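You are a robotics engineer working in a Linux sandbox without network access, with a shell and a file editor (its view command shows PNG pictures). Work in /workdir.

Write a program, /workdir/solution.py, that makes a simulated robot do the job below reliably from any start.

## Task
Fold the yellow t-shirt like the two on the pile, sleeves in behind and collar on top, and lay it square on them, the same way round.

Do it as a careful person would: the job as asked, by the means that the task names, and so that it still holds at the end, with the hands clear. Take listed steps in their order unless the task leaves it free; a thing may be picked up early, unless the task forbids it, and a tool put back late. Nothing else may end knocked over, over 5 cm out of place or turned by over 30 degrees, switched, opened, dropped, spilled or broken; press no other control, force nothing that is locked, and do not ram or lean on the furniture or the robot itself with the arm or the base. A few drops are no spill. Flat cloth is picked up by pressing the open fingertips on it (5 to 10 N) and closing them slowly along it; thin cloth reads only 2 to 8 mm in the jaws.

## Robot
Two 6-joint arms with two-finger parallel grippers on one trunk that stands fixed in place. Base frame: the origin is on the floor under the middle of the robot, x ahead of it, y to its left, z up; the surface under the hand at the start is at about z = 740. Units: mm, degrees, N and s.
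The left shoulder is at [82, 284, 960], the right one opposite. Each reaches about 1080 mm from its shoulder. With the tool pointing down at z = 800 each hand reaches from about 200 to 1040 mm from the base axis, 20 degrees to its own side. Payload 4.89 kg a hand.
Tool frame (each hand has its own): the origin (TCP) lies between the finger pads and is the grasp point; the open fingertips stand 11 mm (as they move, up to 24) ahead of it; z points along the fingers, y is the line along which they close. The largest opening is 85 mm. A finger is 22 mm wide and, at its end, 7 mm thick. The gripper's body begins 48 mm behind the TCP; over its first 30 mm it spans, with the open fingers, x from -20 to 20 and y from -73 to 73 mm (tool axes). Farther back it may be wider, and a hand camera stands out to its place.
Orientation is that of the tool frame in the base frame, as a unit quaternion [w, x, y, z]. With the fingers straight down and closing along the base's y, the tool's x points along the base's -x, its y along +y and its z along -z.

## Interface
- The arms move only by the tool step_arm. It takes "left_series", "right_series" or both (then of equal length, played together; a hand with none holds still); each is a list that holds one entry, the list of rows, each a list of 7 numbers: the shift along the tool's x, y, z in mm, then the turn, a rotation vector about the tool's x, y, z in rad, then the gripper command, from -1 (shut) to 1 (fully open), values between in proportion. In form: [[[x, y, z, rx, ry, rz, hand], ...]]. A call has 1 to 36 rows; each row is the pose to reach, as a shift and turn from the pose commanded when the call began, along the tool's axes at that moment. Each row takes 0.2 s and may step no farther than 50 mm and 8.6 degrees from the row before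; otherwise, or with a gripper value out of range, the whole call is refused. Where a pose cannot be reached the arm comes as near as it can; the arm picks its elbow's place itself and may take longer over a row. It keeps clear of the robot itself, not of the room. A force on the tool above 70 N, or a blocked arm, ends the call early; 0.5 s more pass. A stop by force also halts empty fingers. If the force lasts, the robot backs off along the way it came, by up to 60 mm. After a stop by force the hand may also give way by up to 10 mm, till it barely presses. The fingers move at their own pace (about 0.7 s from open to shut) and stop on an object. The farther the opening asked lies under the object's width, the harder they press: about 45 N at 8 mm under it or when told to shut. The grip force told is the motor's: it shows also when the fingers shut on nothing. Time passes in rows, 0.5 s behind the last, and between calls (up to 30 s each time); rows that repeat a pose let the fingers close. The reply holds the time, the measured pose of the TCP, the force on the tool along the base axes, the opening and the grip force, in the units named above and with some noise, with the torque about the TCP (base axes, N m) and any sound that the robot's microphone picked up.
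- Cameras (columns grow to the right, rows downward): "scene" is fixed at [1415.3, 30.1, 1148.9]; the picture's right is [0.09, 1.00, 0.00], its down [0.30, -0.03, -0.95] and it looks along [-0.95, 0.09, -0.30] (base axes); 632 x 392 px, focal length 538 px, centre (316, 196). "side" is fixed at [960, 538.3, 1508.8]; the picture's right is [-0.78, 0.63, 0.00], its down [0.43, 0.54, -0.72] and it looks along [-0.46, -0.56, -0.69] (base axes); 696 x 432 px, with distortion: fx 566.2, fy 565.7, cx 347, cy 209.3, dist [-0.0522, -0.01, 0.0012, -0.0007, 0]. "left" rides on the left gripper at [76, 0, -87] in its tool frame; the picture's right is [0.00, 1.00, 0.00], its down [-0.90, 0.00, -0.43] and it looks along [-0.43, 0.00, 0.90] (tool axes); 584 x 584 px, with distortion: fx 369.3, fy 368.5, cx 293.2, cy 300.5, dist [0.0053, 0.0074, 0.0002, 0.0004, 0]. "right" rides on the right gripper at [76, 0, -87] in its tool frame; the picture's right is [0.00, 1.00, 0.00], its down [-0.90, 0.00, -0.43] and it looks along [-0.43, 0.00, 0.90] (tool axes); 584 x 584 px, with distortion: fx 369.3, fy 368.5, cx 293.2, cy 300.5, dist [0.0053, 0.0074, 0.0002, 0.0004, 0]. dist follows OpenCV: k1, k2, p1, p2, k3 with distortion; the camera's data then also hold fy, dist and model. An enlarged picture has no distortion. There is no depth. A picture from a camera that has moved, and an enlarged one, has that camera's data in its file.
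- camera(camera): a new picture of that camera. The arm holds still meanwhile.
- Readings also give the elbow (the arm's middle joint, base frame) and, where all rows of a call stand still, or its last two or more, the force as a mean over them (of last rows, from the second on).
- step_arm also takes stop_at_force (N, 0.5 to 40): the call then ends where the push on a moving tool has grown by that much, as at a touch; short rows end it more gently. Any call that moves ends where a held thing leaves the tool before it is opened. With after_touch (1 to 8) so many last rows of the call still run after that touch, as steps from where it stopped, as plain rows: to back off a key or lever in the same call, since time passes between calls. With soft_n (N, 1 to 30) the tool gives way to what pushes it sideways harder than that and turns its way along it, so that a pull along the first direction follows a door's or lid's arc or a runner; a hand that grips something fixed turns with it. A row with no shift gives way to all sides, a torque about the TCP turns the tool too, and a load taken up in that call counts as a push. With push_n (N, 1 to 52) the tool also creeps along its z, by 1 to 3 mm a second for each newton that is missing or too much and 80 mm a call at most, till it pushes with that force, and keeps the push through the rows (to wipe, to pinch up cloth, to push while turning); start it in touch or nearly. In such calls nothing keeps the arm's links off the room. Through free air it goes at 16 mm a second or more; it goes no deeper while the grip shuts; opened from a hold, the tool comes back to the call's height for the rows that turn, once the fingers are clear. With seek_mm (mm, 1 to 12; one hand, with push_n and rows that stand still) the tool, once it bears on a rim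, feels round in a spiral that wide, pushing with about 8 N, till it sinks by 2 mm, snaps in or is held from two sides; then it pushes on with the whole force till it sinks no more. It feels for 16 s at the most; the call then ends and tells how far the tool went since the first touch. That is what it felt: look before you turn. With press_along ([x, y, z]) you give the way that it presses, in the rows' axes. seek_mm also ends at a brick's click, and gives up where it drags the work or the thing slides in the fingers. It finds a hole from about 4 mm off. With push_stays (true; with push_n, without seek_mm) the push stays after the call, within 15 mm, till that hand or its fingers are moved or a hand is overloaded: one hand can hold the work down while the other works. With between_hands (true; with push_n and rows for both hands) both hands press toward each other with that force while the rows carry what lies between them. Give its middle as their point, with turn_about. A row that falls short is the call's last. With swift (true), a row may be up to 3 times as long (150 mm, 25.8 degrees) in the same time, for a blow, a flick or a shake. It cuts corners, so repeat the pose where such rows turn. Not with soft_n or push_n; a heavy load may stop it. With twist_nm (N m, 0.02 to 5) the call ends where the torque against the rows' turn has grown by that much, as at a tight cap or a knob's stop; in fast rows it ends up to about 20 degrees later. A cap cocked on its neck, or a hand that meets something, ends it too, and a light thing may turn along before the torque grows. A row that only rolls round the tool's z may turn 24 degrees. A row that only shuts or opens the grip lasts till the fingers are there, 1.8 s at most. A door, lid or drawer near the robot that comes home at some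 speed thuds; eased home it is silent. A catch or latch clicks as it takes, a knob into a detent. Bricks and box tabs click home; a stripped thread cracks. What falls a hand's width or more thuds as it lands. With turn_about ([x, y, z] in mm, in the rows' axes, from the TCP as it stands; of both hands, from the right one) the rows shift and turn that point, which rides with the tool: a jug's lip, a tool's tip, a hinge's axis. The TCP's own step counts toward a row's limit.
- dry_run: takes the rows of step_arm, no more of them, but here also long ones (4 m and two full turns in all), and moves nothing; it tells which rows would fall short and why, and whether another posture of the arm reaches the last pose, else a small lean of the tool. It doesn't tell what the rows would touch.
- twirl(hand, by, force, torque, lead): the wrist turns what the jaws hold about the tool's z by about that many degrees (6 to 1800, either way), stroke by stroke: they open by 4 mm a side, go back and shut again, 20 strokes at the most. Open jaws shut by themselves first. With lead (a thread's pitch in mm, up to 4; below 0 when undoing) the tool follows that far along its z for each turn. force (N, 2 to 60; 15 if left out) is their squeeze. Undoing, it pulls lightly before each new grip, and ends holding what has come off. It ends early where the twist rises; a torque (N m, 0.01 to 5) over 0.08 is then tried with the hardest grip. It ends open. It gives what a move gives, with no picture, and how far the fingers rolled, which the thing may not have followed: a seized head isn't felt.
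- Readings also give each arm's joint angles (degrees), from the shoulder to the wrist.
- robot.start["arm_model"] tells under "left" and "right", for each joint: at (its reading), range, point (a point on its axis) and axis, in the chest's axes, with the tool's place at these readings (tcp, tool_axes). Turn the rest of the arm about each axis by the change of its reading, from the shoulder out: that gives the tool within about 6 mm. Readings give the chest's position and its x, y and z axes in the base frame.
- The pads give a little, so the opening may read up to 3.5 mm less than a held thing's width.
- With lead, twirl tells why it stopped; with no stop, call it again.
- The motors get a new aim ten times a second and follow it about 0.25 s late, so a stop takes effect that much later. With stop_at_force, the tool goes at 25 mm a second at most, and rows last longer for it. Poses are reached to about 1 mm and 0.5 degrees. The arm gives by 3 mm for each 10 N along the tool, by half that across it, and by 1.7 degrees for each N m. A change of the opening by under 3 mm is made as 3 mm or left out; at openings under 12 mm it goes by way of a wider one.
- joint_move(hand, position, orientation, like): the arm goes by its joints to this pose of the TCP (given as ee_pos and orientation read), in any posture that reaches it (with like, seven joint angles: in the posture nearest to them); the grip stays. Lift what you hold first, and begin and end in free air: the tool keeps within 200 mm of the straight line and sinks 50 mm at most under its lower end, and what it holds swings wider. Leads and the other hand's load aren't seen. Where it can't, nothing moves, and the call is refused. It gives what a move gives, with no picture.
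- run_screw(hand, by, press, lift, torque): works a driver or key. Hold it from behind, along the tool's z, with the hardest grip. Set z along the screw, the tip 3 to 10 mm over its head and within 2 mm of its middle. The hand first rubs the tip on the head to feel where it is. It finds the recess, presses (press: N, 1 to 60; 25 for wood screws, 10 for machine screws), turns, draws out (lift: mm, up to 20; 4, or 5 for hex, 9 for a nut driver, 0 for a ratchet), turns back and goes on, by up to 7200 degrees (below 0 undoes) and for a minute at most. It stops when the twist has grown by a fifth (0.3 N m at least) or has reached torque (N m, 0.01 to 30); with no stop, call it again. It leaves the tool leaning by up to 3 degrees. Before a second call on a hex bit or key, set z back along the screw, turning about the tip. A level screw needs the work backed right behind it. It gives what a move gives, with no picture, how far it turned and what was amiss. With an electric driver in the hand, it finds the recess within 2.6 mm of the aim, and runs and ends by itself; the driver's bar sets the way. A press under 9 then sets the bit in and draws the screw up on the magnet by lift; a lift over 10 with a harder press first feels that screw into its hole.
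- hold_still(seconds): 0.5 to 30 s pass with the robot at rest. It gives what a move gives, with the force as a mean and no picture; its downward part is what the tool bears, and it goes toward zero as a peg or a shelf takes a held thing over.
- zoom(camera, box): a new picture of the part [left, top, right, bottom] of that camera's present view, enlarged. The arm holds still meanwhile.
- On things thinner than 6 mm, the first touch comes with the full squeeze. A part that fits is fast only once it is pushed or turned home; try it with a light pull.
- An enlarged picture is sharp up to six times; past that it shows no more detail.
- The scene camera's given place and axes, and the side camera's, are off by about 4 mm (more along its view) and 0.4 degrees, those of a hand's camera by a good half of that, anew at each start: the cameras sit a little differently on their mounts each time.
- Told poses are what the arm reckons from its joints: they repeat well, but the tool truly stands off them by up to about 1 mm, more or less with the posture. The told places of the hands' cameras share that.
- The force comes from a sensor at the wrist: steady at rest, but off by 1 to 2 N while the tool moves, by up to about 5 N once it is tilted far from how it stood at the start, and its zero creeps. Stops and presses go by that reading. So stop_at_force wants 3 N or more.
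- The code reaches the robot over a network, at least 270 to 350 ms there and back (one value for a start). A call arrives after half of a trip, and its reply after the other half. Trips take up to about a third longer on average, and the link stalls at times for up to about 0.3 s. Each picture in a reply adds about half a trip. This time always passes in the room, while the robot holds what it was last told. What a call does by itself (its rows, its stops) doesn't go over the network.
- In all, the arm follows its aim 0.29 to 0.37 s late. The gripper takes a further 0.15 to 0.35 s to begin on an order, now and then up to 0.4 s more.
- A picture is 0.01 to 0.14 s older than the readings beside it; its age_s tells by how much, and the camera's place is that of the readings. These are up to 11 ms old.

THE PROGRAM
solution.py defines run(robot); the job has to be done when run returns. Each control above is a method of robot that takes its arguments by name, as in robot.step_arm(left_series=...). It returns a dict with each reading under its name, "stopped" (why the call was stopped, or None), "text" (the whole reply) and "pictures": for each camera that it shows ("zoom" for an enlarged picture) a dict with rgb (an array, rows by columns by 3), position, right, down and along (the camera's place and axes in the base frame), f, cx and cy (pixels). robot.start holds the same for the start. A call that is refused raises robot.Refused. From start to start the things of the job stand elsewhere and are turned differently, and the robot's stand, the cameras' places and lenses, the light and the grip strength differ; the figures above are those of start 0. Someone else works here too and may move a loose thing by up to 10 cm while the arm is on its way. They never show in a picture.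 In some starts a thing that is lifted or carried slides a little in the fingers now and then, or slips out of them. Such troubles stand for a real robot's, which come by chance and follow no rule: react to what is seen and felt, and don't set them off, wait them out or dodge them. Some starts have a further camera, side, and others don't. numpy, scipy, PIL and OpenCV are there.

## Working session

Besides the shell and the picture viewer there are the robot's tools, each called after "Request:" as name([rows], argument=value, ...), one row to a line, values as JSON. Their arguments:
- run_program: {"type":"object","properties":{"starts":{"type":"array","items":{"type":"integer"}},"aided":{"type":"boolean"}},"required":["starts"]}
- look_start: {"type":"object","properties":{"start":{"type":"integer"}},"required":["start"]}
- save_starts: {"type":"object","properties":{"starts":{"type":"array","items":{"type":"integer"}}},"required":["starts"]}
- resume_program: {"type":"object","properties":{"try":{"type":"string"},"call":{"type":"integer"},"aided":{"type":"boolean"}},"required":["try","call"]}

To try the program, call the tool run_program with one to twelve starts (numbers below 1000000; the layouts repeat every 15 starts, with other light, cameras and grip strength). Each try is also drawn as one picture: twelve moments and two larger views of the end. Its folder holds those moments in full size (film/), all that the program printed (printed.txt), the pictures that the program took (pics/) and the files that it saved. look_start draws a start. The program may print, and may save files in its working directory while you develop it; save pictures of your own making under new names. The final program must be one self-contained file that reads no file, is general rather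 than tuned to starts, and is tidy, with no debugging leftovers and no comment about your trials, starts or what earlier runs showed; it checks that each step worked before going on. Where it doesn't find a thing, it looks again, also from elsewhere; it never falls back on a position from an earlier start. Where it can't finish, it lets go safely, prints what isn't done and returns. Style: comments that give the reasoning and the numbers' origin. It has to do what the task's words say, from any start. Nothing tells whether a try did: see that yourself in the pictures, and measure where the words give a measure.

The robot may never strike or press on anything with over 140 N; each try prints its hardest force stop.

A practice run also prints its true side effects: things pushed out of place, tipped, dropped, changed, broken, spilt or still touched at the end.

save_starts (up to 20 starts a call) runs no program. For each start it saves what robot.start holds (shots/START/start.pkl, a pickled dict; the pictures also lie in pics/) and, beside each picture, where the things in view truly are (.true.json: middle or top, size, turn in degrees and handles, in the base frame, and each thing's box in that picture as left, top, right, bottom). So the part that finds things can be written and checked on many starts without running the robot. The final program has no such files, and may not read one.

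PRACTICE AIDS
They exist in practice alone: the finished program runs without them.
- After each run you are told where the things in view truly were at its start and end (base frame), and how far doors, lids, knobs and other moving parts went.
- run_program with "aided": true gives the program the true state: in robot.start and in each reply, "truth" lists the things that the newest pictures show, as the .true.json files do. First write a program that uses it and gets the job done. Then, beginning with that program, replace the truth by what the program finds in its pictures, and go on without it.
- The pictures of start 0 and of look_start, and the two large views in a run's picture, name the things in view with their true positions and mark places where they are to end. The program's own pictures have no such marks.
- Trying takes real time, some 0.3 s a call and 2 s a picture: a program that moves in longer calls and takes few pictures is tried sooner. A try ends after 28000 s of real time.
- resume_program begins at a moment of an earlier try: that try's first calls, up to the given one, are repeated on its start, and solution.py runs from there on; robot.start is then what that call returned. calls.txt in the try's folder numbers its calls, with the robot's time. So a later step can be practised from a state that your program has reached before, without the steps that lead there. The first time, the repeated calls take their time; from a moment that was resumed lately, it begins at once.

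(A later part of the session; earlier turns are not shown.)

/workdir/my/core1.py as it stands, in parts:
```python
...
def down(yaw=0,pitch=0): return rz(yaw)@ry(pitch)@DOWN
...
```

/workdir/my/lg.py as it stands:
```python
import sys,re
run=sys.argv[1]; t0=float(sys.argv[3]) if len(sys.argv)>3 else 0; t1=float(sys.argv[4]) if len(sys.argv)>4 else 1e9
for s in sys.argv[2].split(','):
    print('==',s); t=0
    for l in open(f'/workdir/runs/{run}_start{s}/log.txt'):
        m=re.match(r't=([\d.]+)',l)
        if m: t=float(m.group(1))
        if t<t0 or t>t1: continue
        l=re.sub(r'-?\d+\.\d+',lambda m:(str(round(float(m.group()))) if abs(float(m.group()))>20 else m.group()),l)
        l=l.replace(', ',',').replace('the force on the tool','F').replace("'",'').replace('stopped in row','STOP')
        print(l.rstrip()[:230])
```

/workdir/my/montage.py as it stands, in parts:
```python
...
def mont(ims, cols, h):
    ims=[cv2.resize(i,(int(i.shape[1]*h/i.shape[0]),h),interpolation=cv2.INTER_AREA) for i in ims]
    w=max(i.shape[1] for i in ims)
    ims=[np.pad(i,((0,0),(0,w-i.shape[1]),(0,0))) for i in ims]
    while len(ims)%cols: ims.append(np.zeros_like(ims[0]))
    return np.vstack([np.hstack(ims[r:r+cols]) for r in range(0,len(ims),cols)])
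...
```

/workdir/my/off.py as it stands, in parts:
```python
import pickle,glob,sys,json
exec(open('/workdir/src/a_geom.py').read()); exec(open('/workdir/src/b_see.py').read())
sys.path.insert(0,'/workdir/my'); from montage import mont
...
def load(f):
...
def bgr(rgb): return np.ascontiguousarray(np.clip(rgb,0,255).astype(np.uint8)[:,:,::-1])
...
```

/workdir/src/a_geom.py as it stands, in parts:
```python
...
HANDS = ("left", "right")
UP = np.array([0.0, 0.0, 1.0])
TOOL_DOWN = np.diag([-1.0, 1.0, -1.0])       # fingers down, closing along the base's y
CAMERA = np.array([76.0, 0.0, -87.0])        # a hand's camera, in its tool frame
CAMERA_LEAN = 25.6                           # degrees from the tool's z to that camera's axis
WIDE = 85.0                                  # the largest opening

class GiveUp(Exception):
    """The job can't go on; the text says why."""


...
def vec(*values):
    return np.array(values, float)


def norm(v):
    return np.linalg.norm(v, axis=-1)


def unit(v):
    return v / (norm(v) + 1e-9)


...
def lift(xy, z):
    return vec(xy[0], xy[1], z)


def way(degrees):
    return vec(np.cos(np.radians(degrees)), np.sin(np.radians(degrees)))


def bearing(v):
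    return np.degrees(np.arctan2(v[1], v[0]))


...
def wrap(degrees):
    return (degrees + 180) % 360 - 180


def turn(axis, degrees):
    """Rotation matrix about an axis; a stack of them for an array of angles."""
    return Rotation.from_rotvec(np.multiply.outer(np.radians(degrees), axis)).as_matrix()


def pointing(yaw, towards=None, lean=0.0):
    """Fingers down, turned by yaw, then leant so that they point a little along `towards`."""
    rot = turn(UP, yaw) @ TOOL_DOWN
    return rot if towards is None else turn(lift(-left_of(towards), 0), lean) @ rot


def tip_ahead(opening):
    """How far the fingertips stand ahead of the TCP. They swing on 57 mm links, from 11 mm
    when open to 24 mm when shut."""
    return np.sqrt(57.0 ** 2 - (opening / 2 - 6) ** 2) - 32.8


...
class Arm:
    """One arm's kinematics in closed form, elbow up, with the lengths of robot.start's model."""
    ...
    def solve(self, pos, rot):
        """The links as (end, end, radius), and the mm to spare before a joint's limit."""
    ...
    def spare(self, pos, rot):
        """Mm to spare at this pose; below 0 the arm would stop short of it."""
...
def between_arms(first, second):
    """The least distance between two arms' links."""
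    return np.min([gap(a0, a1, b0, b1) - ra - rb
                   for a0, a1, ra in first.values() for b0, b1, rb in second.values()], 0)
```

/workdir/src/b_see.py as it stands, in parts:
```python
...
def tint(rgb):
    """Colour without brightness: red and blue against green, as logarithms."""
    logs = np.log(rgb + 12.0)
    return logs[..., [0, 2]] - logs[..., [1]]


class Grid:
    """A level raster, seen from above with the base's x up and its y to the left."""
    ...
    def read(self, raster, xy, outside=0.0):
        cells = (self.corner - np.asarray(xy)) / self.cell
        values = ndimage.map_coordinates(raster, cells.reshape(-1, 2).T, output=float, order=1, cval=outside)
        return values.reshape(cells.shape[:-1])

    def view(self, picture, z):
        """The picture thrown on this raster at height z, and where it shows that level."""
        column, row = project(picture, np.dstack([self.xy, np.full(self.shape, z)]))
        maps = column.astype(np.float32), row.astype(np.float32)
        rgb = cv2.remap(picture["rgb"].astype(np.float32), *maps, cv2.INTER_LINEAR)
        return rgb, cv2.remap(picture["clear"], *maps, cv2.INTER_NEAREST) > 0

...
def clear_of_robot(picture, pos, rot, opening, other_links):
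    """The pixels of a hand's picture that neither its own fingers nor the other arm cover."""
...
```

View /workdir/my/v.png

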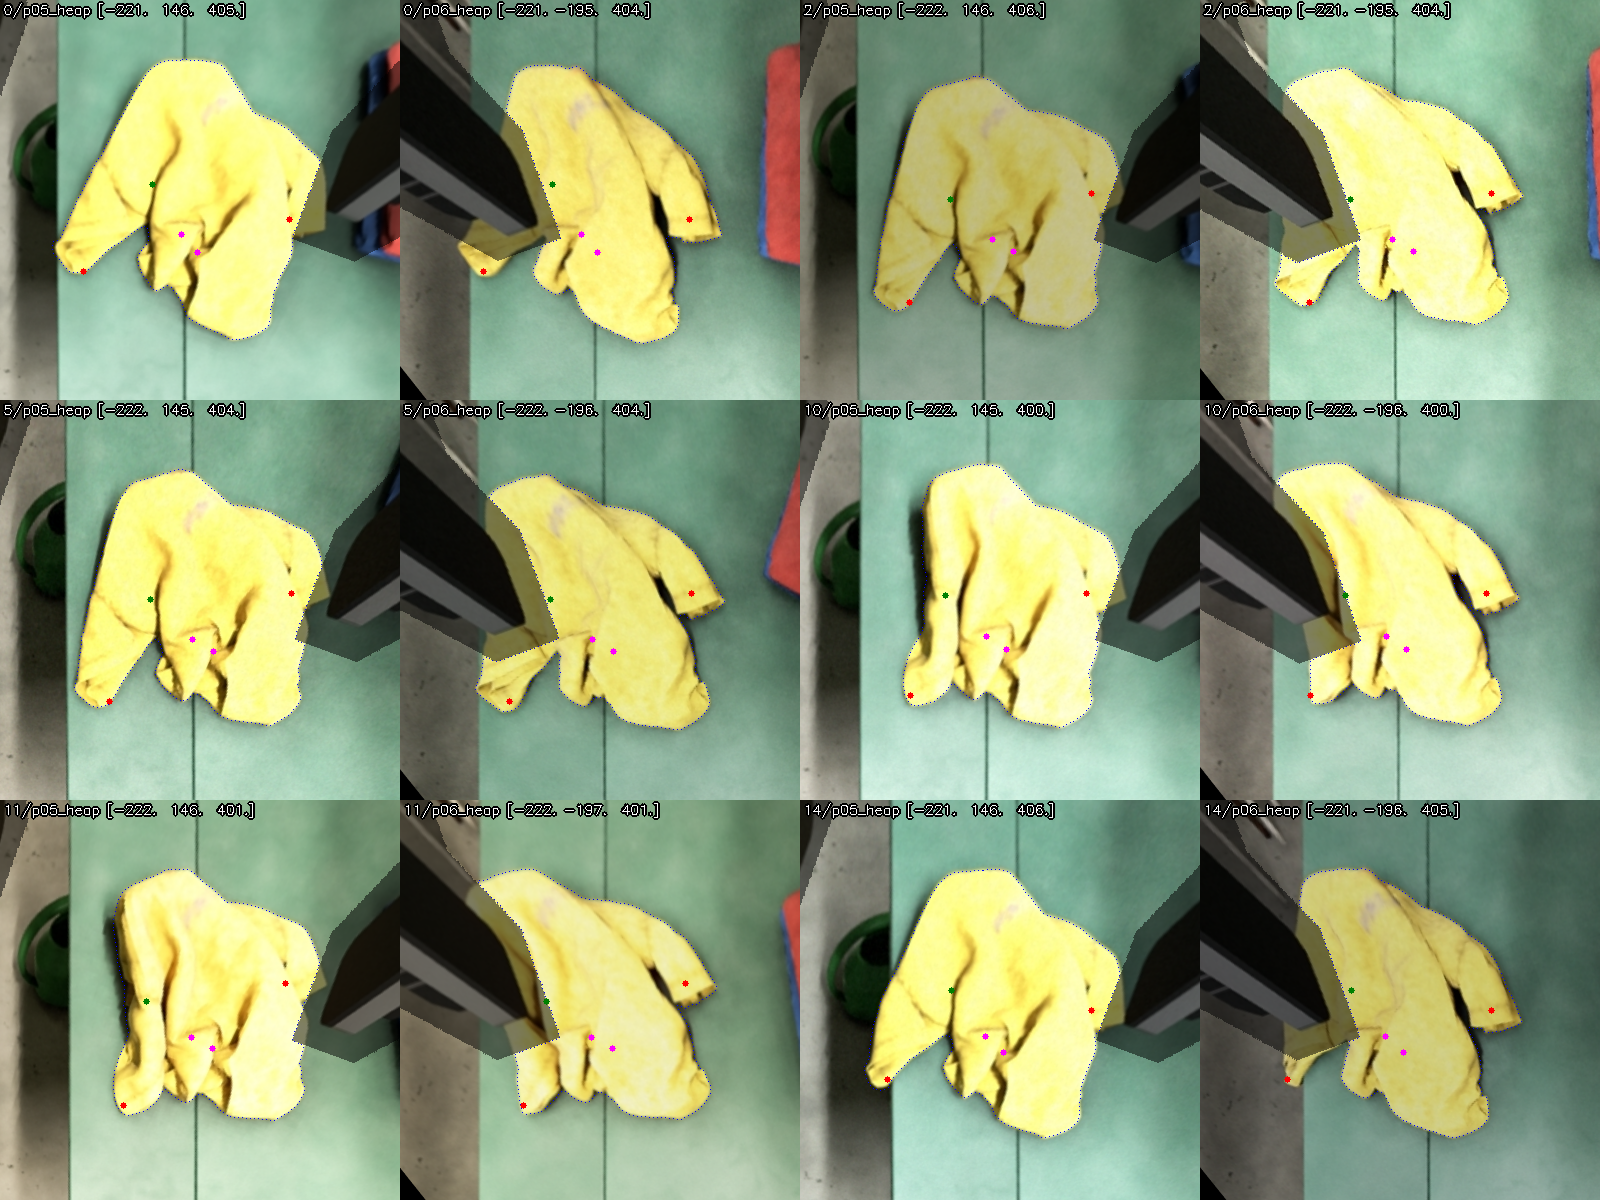

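```bash
cd /workdir; cat > my/t4.py <<'E'
exec(open('/workdir/my/off.py').read())
ims=[]
for s in (0,2,10,11,15,25):
    g=Grid(vec(650,-100),vec(600,950),5.)
    best=np.full(g.shape,1e9); M=np.zeros(g.shape+(3,),np.float32)
    for f in sorted(glob.glob(f'runs/005_start{s}/p*survey.pkl')):
        p,t,_=load(f); rgb,seen=g.view(p,740); d=np.where(seen,norm(g.xy-p['position'][:2]),1e9); M[d<best]=rgb[d<best]; best=np.minimum(best,d)
    T=tint(cv2.GaussianBlur(M,(0,0),1))
    gre=-(T[...,0]*0.7+T[...,1]*0.3)
    ims.append(bgr(M)); ims.append(cv2.applyColorMap(np.clip((gre+.05)/.3*255,0,255).astype(np.uint8),cv2.COLORMAP_JET))
cv2.imwrite('my/v.png',mont(ims,4,270))
E
rm -f my/v.png; python3 my/t4.py; cat my/montage.py
```

```text
import pickle, numpy as np, cv2, sys
def mont(ims, cols, h):
    ims=[cv2.resize(i,(int(i.shape[1]*h/i.shape[0]),h),interpolation=cv2.INTER_AREA) for i in ims]
    w=max(i.shape[1] for i in ims)
    ims=[np.pad(i,((0,0),(0,w-i.shape[1]),(0,0))) for i in ims]
    while len(ims)%cols: ims.append(np.zeros_like(ims[0]))
    return np.vstack([np.hstack(ims[r:r+cols]) for r in range(0,len(ims),cols)])
if __name__=='__main__':
  for cam,cols,h in (('side',4,300),('scene',4,300),('right',5,380),('left',5,380)):
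    ims=[]
    for s in range(15):
        d=pickle.load(open(f'shots/{s}/start.pkl','rb'))
        im=d['pictures'][cam]['rgb'][:,:,::-1].copy()
        cv2.putText(im,str(s),(5,35),0,1.2,(0,0,255),2)
        ims.append(im)
    cv2.imwrite(f'my/m_{cam}.png',mont(ims,cols,h))
```

View /workdir/my/v.png

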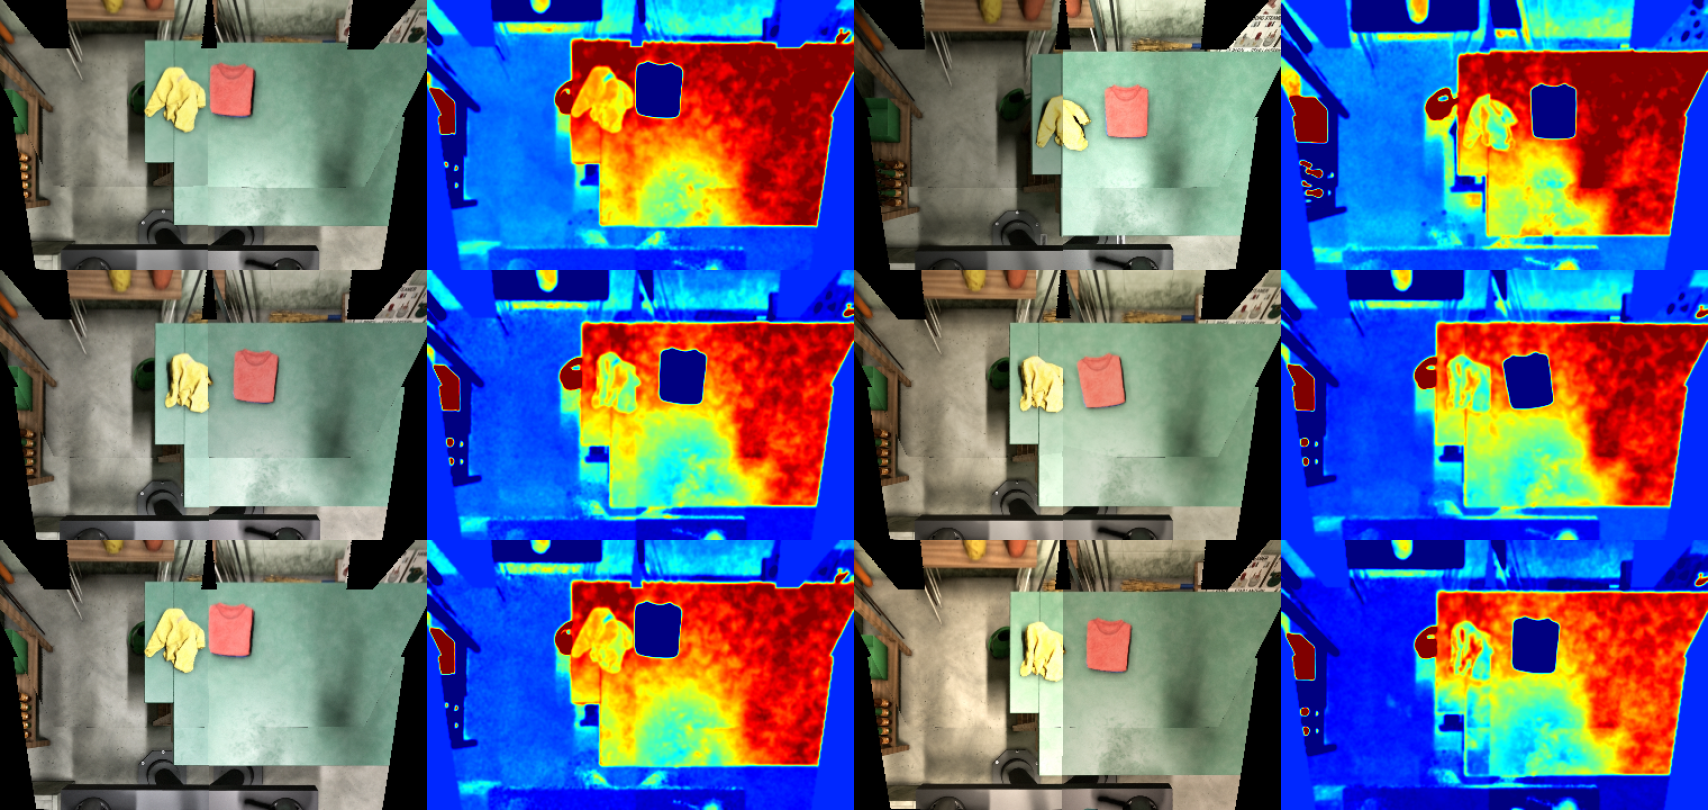

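```bash
cd /workdir; python3 - <<'E'
import pickle,json,glob,numpy as np
for s in list(range(15))+[15,16,18,21,22]:
    d=pickle.load(open(f'shots/{s}/start.pkl','rb'))
    T={}
    for f in glob.glob(f'shots/{s}/**/*.true.json',recursive=True):
        j=json.load(open(f)); j=j if isinstance(j,list) else j.get('things',j)
        for t in j: T[t['name']]=t
    y=T.get('yellow t-shirt',{}); r=T.get('folded red t-shirt',{})
    print(s,np.round(d['left_ee_pos']),np.round(d['right_ee_pos']),'heap',y.get('centre'),'pile',r.get('centre'),r.get('yaw'),'side' in d['pictures'])
E
```

```text
0 [ 633.  376. 1078.] [ 530. -184. 1042.] heap [801.0, 66.0, 762.0] pile [839.0, -186.0, 771.0] -93.0 True
1 [ 474.  -28. 1106.] [ 436. -542. 1005.] heap [752.0, -403.0, 762.0] pile [778.0, -673.0, 771.0] -74.0 True
2 [ 582.  214. 1076.] [ 636. -391. 1054.] heap [703.0, -82.0, 762.0] pile [740.0, -361.0, 771.0] -90.0 True
3 [ 552.   99. 1055.] [ 635. -449. 1094.] heap [844.0, -177.0, 762.0] pile [880.0, -485.0, 771.0] -69.0 True
4 [606. 124. 997.] [ 592. -449. 1048.] heap [794.0, -222.0, 762.0] pile [828.0, -521.0, 771.0] -88.0 True
5 [ 522.  203. 1067.] [ 512. -228. 1031.] heap [708.0, 26.0, 762.0] pile [791.0, -253.0, 771.0] -112.0 True
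6 [ 473.  -26. 1106.] [ 463. -531. 1018.] heap [599.0, -295.0, 762.0] pile [560.0, -9.0, 771.0] 93.0 True
7 [ 577.  558. 1000.] [ 474.  -26. 1099.] heap [733.0, 359.0, 762.0] pile None None True
8 [ 542.  145. 1082.] [ 635. -403. 1071.] heap [842.0, -171.0, 762.0] pile [807.0, -482.0, 771.0] -105.0 True
9 [ 644.   69. 1011.] [ 501. -418. 1021.] heap [836.0, -206.0, 762.0] pile None None True
10 [ 630.  274. 1047.] [ 607. -280. 1038.] heap [743.0, 20.0, 766.0] pile [766.0, -286.0, 771.0] -95.0 True
11 [ 548.  322. 1088.] [ 630. -190. 1018.] heap [736.0, 29.0, 766.0] pile [746.0, -256.0, 771.0] -82.0 True
12 [ 552.   96. 1055.] [ 593. -342. 1104.] heap [759.0, -105.0, 762.0] pile [808.0, -429.0, 771.0] -114.0 True
13 [ 430.  483. 1021.] [ 559.  -43. 1046.] heap [696.0, 330.0, 762.0] pile [749.0, 60.0, 771.0] -64.0 True
14 [ 649.  235. 1032.] [ 582. -199.  999.] heap [774.0, 52.0, 762.0] pile [777.0, -283.0, 771.0] -72.0 True
15 [ 549.  237. 1016.] [ 555. -230. 1016.] heap [801.0, 66.0, 762.0] pile [839.0, -186.0, 771.0] -93.0 True
16 [ 474.  -19. 1106.] [ 418. -581. 1016.] heap [752.0, -403.0, 762.0] pile [778.0, -673.0, 771.0] -74.0 True
18 [ 552.   96. 1029.] [ 556. -428. 1004.] heap [844.0, -176.0, 762.0] pile [880.0, -485.0, 771.0] -69.0 True
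21 [ 382.  -66. 1105.] [ 520. -617. 1052.] heap [599.0, -295.0, 762.0] pile [560.0, -9.0, 771.0] 93.0 True
22 [ 510.  504. 1017.] [ 474.    9. 1098.] heap [733.0, 359.0, 762.0] pile None None True
```

```bash
cd /workdir; python3 my/lg.py 005 0,17 | cut -c1-220 | grep -v '^pic'
```

```text
== 0
start 0
t=2.3 real=3 rows=7 | l [450,250,1280] err [0.0,0.3,-0.2] F=[0.1,0.7,1.1] w=85 | r [450,-400,1280] err [-0.1,0.3,-0.2] F=[-1.2,-0.2,0.2] w=85
t=5.1 real=2 rows=4 | l [500,250,1280] err [-0.5,-0.2,-0.3] F=[-0.3,-0.6,-0.7] w=85 | r [499,-400,1280] err [-0.6,0.4,0.0] F=[0.2,0.1,-1.6] w=85
t=8.9 real=4 rows=9 | l [652,186,1080] err [0.6,0.3,-0.1] F=[-0.1,-0.2,0.5] w=85 | r [651,-103,1079] err [0.2,0.6,-1.0] F=[-0.5,-0.5,-0.6] w=85
t=16.4 real=96 rows=18 | l [749,170,766] err [1.5,0.2,3.2] F=[0.9,1.1,6.0] w=4.3 | r [803,-16.2,767] err [0.4,0.4,4.0] F=[-2.5,1.8,9.9] w=5.3
t=21 real=100 rows=16 | l [709,-15.3,1091] err [0.0,-0.3,0.6] F=[-0.5,-0.7,-0.1] w=4.3 | r [709,-405,1090] err [0.4,0.2,-0.4] F=[-0.6,0.9,-0.3] w=5.3
t=22 real=37 rows=9 | l [709,-4.2,1089] err [-0.3,-74,-0.6] F=[-0.4,-3.2,-0.1] w=4.3 | r [709,-416,1090] err [0.1,74,-0.2] F=[-0.3,3.3,-0.9] w=5.3 STOP 3 (right hand): F changed by as muc
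t=28 real=100 rows=18 | l [345,2.5,861] err [0.0,-0.4,0.7] F=[0.0,-0.1,-0.5] w=40 | r [344,-425,860] err [-0.8,-1.7,0.3] F=[-0.5,-0.1,-1.0] w=40
t=32 real=7 rows=12 | l [328,478,1152] err [-2.1,-1.5,1.8] F=[-0.6,-0.1,-0.6] w=85 | r [421,-211,1270] err [-1.0,-0.7,0.4] F=[-0.5,-0.2,-0.5] w=85
t=41 real=59 rows=27 | l [583,-115,766] err [-2.9,0.1,2.8] F=[-2.6,1.2,15.2] w=3.6 | r [546,-376,767] err [0.0,-1.2,3.4] F=[0.0,0.6,6.5] w=4.3
t=44 real=33 rows=11 | l [274,-79,1167] err [-0.5,-0.3,-2.6] F=[0.0,0.0,-0.6] w=3.3 | r [274,-344,1170] err [-0.8,-1.9,-0.5] F=[-0.7,-0.4,-0.1] w=4.0
t=46 real=10 rows=5 | l [275,-67,1169] err [-0.2,-29,-1.2] F=[-0.2,-1.8,-0.3] w=3.3 | r [274,-354,1170] err [-0.6,28,0.0] F=[-0.2,1.8,-0.7] w=4.0 STOP 3 (right hand): F changed by as muc
t=52 real=48 rows=21 | l [703,-67,840] err [-1.4,3.0,-40] F=[0.7,0.6,0.3] w=30 | r [705,-352,881] err [0.7,-1.6,1.2] F=[-0.6,-0.4,1.1] w=30
t=57 real=5 rows=16 | l [328,478,1150] err [-2.2,-1.5,0.2] F=[-0.2,0.1,-0.2] w=85 | r [422,-211,1270] err [0.2,-0.9,0.4] F=[-0.8,-0.2,0.4] w=85
== 17
start 17
t=2.3 real=3 rows=7 | l [450,249,1280] err [-0.1,-0.6,0.2] F=[-0.5,0.1,-0.3] w=85 | r [450,-400,1279] err [-0.3,-0.1,-0.7] F=[0.2,0.3,-0.3] w=85
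t=5.2 real=2 rows=4 | l [500,250,1280] err [0.1,0.1,-0.4] F=[-0.2,-0.1,0.1] w=85 | r [499,-400,1280] err [-0.8,-0.1,-0.4] F=[0.3,-0.2,-0.2] w=85
t=8.7 real=3 rows=7 | l [553,37,1080] err [-0.2,-0.6,-0.3] F=[-0.2,0.1,0.0] w=85 | r [553,-252,1080] err [-0.2,0.0,-0.3] F=[-0.1,-0.3,0.3] w=85
t=19.5 real=122 rows=26 | l [615,3.9,768] err [1.3,-0.2,4.3] F=[0.6,0.3,8.6] w=2.7 | r [724,-164,770] err [2.1,0.7,6.4] F=[0.2,0.5,15.4] w=6.2
t=25 real=118 rows=25 | l [628,-199,1087] err [18.4,-34,-3.4] F=[-0.2,-0.3,0.0] w=2.3 | r [630,-510,1089] err [19.7,45,-0.7] F=[0.1,0.5,-0.1] w=5.1
t=28 real=72 rows=14 | l [622,-162,1087] err [12.5,-82,-2.6] F=[-0.4,-1.9,-0.3] w=2.3 | r [624,-551,1090] err [13.5,89,-0.4] F=[0.1,1.6,-0.2] w=5.5 STOP 6 (left hand): F changed by as much
t=34 real=100 rows=17 | l [305,-158,861] err [-0.2,0.2,0.7] F=[-0.5,-0.6,0.1] w=41 | r [304,-562,861] err [-0.5,-0.3,0.9] F=[0.0,-0.1,-0.1] w=41
t=38 real=13 rows=15 | l [327,478,1153] err [-2.9,-1.7,2.7] F=[-0.1,0.0,-0.2] w=85 | r [352,-359,1270] err [-0.4,1.1,0.2] F=[0.1,-0.1,0.1] w=85
t=51 real=105 rows=29 | l [514,-283,766] err [-0.4,0.4,2.5] F=[-2.0,1.2,9.4] w=3.5 | r [468,-522,766] err [-0.4,-1.7,2.7] F=[0.2,0.7,6.1] w=3.5
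t=54 real=34 rows=11 | l [236,-238,1169] err [0.5,0.5,-0.9] F=[0.0,-0.7,-0.5] w=3.1 | r [236,-482,1170] err [0.6,0.4,0.2] F=[0.8,0.0,-0.4] w=3.1
t=57 real=14 rows=4 | l [236,-218,1169] err [1.2,-20,-0.6] F=[-0.1,-2.4,-0.1] w=3.1 | r [236,-500,1171] err [0.5,22,0.9] F=[0.5,2.7,0.2] w=3.1 STOP 3 (left hand): F changed by as much
t=62 real=30 rows=19 | l [592,-221,785] err [-12.7,1.3,-95] F=[-0.4,1.7,-0.2] w=30 | r [604,-499,799] err [-1.1,-1.0,-81] F=[-0.4,0.0,-0.1] w=30
t=67 real=5 rows=18 | l [330,480,1151] err [-0.5,-0.3,1.1] F=[-0.1,-0.1,-0.2] w=85 | r [353,-359,1270] err [0.4,0.7,0.5] F=[-0.1,-0.1,-0.1] w=85
```

```bash
cd /workdir; python3 - <<'E'
s=open('src/a_geom.py').read()
a=s.index('def pointing'); b=s.index('def tip_ahead')
s=s[:a]+s[b:]
s=s.replace('''class GiveUp(Exception):
    """The job can't go on; the text says why."""
''','''class Mishap(Exception):
    """A step went wrong, but the job can go on from a new look."""


class GiveUp(Exception):
    """The job can't go on; the text says why."""
''')
open('src/a_geom.py','w').write(s)
E
cat > src/c_move.py <<'E'


# ---------------------------------------------------------------- moving

# A pose is seven numbers: the point of the shut fingertips, the yaw (at 0 the fingers close along
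# y and the camera is behind them), the way in which the fingers lean from straight down (x and y,
# in degrees) and the opening.
XY, TIP, Z, YAW, LEAN, OPENING = slice(0, 2), slice(0, 3), 2, 3, slice(4, 6), 6
SHUT_TIP = tip_ahead(12.0)
STRIDE, SWING = 48.0, 8.2                    # mm and degrees a row, just inside the robot's limits
MARGIN = 6.0                                 # mm kept from every limit: the arm model's own error
EXTRA_LEANS = np.array(sorted(np.arange(-60, 80, 1.5), key=abs))


def pose(xy, z, yaw, opening, lean=(0, 0)):
    return np.r_[xy[:2], z, yaw, lean, opening].astype(float)


def altered(base, xy=None, z=None, yaw=None, lean=None, opening=None):
    new = base.copy()
    for part, value in ((XY, xy), (Z, z), (YAW, yaw), (LEAN, lean), (OPENING, opening)):
        if value is not None:
            new[part] = value
    return new


def tilt(lean):
    return Rotation.from_rotvec(np.radians(lean) @ np.array([[0, -1, 0], [1, 0, 0]])).as_matrix()


def tool(poses):
    """The TCP and the tool's axes for a pose, or for an array of poses."""
    rot = tilt(poses[..., LEAN]) @ turn(UP, poses[..., YAW]) @ TOOL_DOWN
    return poses[..., TIP] - SHUT_TIP * rot[..., 2], rot


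def other(hand):
    return HANDS[hand == HANDS[0]]


class Hands:
    """Plans and plays the rows of both arms, and keeps the poses that were last commanded."""

    def __init__(self, robot):
        self.robot, self.read = robot, robot.start
        chest = np.array(robot.start["chest position"])
        self.arm = {hand: Arm(robot.start["arm_model"][hand], chest) for hand in HANDS}
        self.at = {hand: pose((0, 0), 0, 0, self.width(hand)) for hand in HANDS}
        self.ground = lambda xy: TABLE
        self.adopt(HANDS)

    def width(self, hand):
        return self.read[hand + "_grip_width"]

    def force(self, hand):
        return np.array(self.read[hand + "_contact_force"])

    def holds(self, hand):
        """Shut fingers read 0 when empty, and about 2 mm on the least bit of cloth."""
        return self.at[hand][OPENING] == 0 and self.width(hand) > 1.2

    def measured(self, hand):
        rot = Rotation.from_quat(np.roll(self.read[hand + "_orientation"], -1)).as_matrix()
        lean = unit(rot[:2, 2]) * np.degrees(np.arccos(np.clip(-rot[2, 2], -1, 1)))
        tip = self.read[hand + "_ee_pos"] + SHUT_TIP * rot[:, 2]
        before = self.at[hand]
        yaw = before[YAW] + wrap(bearing(-(tilt(lean).T @ rot)[:, 0]) - before[YAW])
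        return pose(tip, tip[2], yaw, before[OPENING], lean)

    def adopt(self, hands):
        for hand in hands:
            self.at[hand] = self.measured(hand)

    def settle(self):
        """At rest in free air the readings tell the commanded poses exactly."""
        self.read = self.robot.hold_still(seconds=0.5)
        self.adopt(HANDS)

    def links(self, hand, poses):
        return self.arm[hand].solve(*tool(poses))[0]

    def yaw_for(self, hand, xy, yaw):
        """The same yaw, counted from the middle of the wrist's range at that place."""
        middle = bearing(xy - self.arm[hand].base[:2])
        return middle + wrap(yaw - middle)

    def can(self, hand, poses):
        """Whether the arm reaches these poses with the camera, palm and wrist off the ground."""
        pos, rot = tool(poses)
        good = self.arm[hand].spare(pos, rot) > MARGIN
        for point, radius in ((CAMERA, 36), (vec(0, 45, -60), 30), (vec(0, -45, -60), 30), (vec(0, 0, -150), 65)):
            place = pos + rot @ point
            good &= place[..., 2] - radius > self.ground(place[..., :2])
        return good

    def within_reach(self, hand, poses):
        """The poses, leant no more than needed. Pointing the fingers away from the arm's base
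        adds up to 150 mm of reach; pointing them at it keeps the wrist off the arm itself."""
        poses = np.array(poses)
        for k in np.flatnonzero(~self.can(hand, poses)):
            trials = np.tile(poses[k], (len(EXTRA_LEANS), 1))
            trials[:, LEAN] += np.outer(EXTRA_LEANS, unit(poses[k, XY] - self.arm[hand].base[:2]))
            good = self.can(hand, trials) & (norm(trials[:, LEAN]) < 75)
            if not good.any():
                return None
            poses[k] = trials[good.argmax()]
        return poses

    def rows(self, ways, stride=STRIDE, start=None):
        """Rows that take the hands through their waypoints in step, or None if they can't."""
        ways = {hand: self.within_reach(hand, way_) for hand, way_ in ways.items()}
        if any(way_ is None for way_ in ways.values()):
            return None
        rows = {hand: [(start or self.at)[hand]] for hand in ways}
        for goals in zip(*ways.values()):
            count = 1
            while True:
                legs, longest = {}, 0
                for hand, goal in zip(ways, goals):
                    legs[hand] = self.within_reach(hand, np.linspace(rows[hand][-1], goal, count + 1)[1:])
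                    if legs[hand] is None or count > 200:
                        return None
                    legs[hand][:, OPENING] = goal[OPENING]
                    pos, rot = tool(np.vstack([rows[hand][-1], legs[hand]]))
                    swing = Rotation.from_matrix(rot[:-1].transpose(0, 2, 1) @ rot[1:]).magnitude()
                    longest = max(longest, norm(np.diff(pos, axis=0)).max() / stride, np.degrees(swing).max() / SWING)
                if longest <= 1:
                    break
                count = max(count + 1, int(count * min(longest, 3 if count > 1 else 99)))
            for hand in ways:
                rows[hand] += list(legs[hand])
        rows = {hand: np.array(line[1:]) for hand, line in rows.items()}
        if len(rows) == 2 and between_arms(*(self.links(hand, rows[hand]) for hand in rows)).min() < 0:
            return None
        return rows

    def move(self, ways, stride=STRIDE, **options):
        """Play waypoints. True if a stop that the options ask for came; any other is a Mishap."""
        rows = self.rows(ways, stride)
        if rows is None:
            raise Mishap("a pose is out of reach")
        if len(rows) == 1:
            self.make_way(*rows, self.links(*rows, *rows.values()))
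        held = [hand for hand in HANDS if self.holds(hand)]
        for first in range(0, len(next(iter(rows.values()))), 36):
            series = {}
            for hand in rows:
                part = rows[hand][first:first + 36]
                (pos0, rot0), (pos, rot) = tool(self.at[hand]), tool(part)
                series[hand + "_series"] = [np.column_stack([
                    (pos - pos0) @ rot0, Rotation.from_matrix(rot0.T @ rot).as_rotvec(),
                    np.clip(2 * part[:, OPENING] / WIDE - 1, -1, 1)]).tolist()]
                self.at[hand] = part[-1].copy()
            self.read = self.robot.step_arm(**series, **options)
            # The arm is up to 4 mm from its aim as a fast call ends, and gives 0.3 mm a newton.
            short = any(norm(self.measured(hand)[TIP] - self.at[hand][TIP]) > 9 + 0.4 * norm(self.force(hand))
                        for hand in rows)
            if self.read["stopped"] or short:
                self.adopt(rows)
                for hand in rows:
                    self.at[hand][OPENING] = self.width(hand) if self.width(hand) > 25 else 0
                if "stop_at_force" in options and self.read["stopped"] and all(map(self.holds, held)):
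                    return True
                raise Mishap(self.read["stopped"] or "an arm fell short")
        if any(self.at[hand][OPENING] == 0 and not self.holds(hand) for hand in held):
            raise Mishap("the cloth slipped out")
        return False

    def make_way(self, hand, links):
        """Take the other hand outwards, no farther than it must go to be clear of these links."""
        idle = other(hand)
        now, side = self.at[idle], np.sign(self.arm[idle].base[1])
        if between_arms(links, self.links(idle, now)).min() > 30:
            return
        for shift, x in itertools.product(range(0, 1000, 80), (now[0], 400)):
            rest = pose((x, now[1] + side * shift), max(now[Z], TABLE + 380), 0, now[OPENING])
            rows = self.rows({idle: [rest]})
            if rows and between_arms(links, self.links(idle, rows[idle][-1])).min() > 70:
                self.move({idle: [rest], hand: [self.at[hand]]})
                return
        raise Mishap("the arms are in each other's way")

    def picture(self, hand):
        picture = dict(self.robot.camera(camera=hand)["pictures"][hand])
        picture["clear"] = clear_of_robot(picture, *tool(self.at[hand]), self.width(hand),
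                                          self.links(other(hand), self.at[other(hand)]))
        return picture

    def viewpoint(self, hand, target, eye):
        """The pose with the camera at `eye`. The fingers hide one side of its picture, so the
        target goes 11 degrees to the other side, in the middle of what is left."""
        slant = target[:2] - eye[:2]
        lean = unit(slant) * np.degrees(np.arctan2(norm(slant), eye[2] - target[2]))
        poses = np.array([pose((0, 0), 0, yaw, WIDE, lean - (CAMERA_LEAN - 11) * way(yaw))
                          for yaw in (0, bearing(eye[:2] - self.arm[hand].base[:2]))])
        pos, rot = tool(poses)
        poses[:, TIP] = eye - pos - rot @ CAMERA
        return next(iter(poses[self.can(hand, poses)]), None)

    def look(self, target, height, aside=(0, 0), hands=HANDS):
        """A picture of the target from `height` above it, as straight down as an arm can take it."""
        for back, hand in itertools.product((0, 50, -50, 100, -100, 160, 230, 300, 400), hands):
            eye = target + lift(aside + back * unit(self.arm[hand].base[:2] - target[:2]), height)
            goal = self.viewpoint(hand, target, eye)
            if goal is not None and self.rows({hand: [goal]}):
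                sight = {"sight": (target, eye - 200 * UP, 0.36 * height)}
                self.make_way(hand, {**self.links(hand, goal), **sight})
                self.move({hand: [goal]})
                self.settle()
                return self.picture(hand)
        raise Mishap("no arm can look there")

    def feel(self, hand, xy, above):
        """The height of what lies under xy, felt with the open fingers, which give the most."""
        start = self.pinch_pose(hand, xy, above, 0, WIDE)
        if start is None:
            return None
        self.move({hand: [altered(start, z=start[Z] + 80), start]})
        touched = self.move({hand: [altered(start, z=start[Z] - 70)]}, stop_at_force=3)
        end = self.at[hand]
        height = above + end[Z] - start[Z] - 0.3 * self.force(hand)[2]
        self.move({hand: [altered(end, z=end[Z] + 120)]})
        return height if touched else None

    def pinch_pose(self, hand, xy, level, yaw, opening, lean=0.0):
        """The pose with both open fingertips on `level`, leant about the line between them by
        `lean`, or by as little more or less as the arm needs."""
        yaw = self.yaw_for(hand, xy, yaw)
        leans = sorted(itertools.product(np.arange(-38, 39, 2), (0, -3, 3, -6, 6)),
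                       key=lambda pair: abs(pair[0] - lean) + 6 * abs(pair[1]))
        poses = np.array([pose(xy, level, yaw, opening, a * way(yaw) + b * way(yaw + 90)) for a, b in leans])
        poses = self.on_tips(poses, opening)
        raised = poses + pose((0, 0), 40, 0, 0)
        return next(iter(poses[self.can(hand, poses) & self.can(hand, raised)]), None)

    @staticmethod
    def on_tips(poses, opening):
        """Shift poses so that it is the lowest corner of the opened fingers that has their height."""
        poses, rot = poses.copy(), tool(poses)[1]
        poses[..., TIP] += (SHUT_TIP - tip_ahead(max(opening, 12))) * rot[..., 2]
        poses[..., Z] += 11 * abs(rot[..., 2, 0]) + opening / 2 * abs(rot[..., 2, 1])
        poses[..., OPENING] = opening
        return poses

    def pinch_way(self, down, xy, level):
        """Come down open and close along the ground in six rows, following the fingertips' arc."""
        flat = altered(down, xy=xy, z=level)
        return ([altered(down, z=down[Z] + rise) for rise in (110, 40, 14, 0, -0.1)]
                + [self.on_tips(flat, opening) for opening in np.linspace(down[OPENING], 0, 7)[1:]]
                + [self.on_tips(flat, 0)])
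E
sed -i 's/^WIDE = 85.0 .*/&\nTABLE = 740.0                                # the table top, as the task gives it; it is felt later/' src/a_geom.py; grep -n TABLE src/a_geom.py
```

```text
14:TABLE = 740.0                                # the table top, as the task gives it; it is felt later
```

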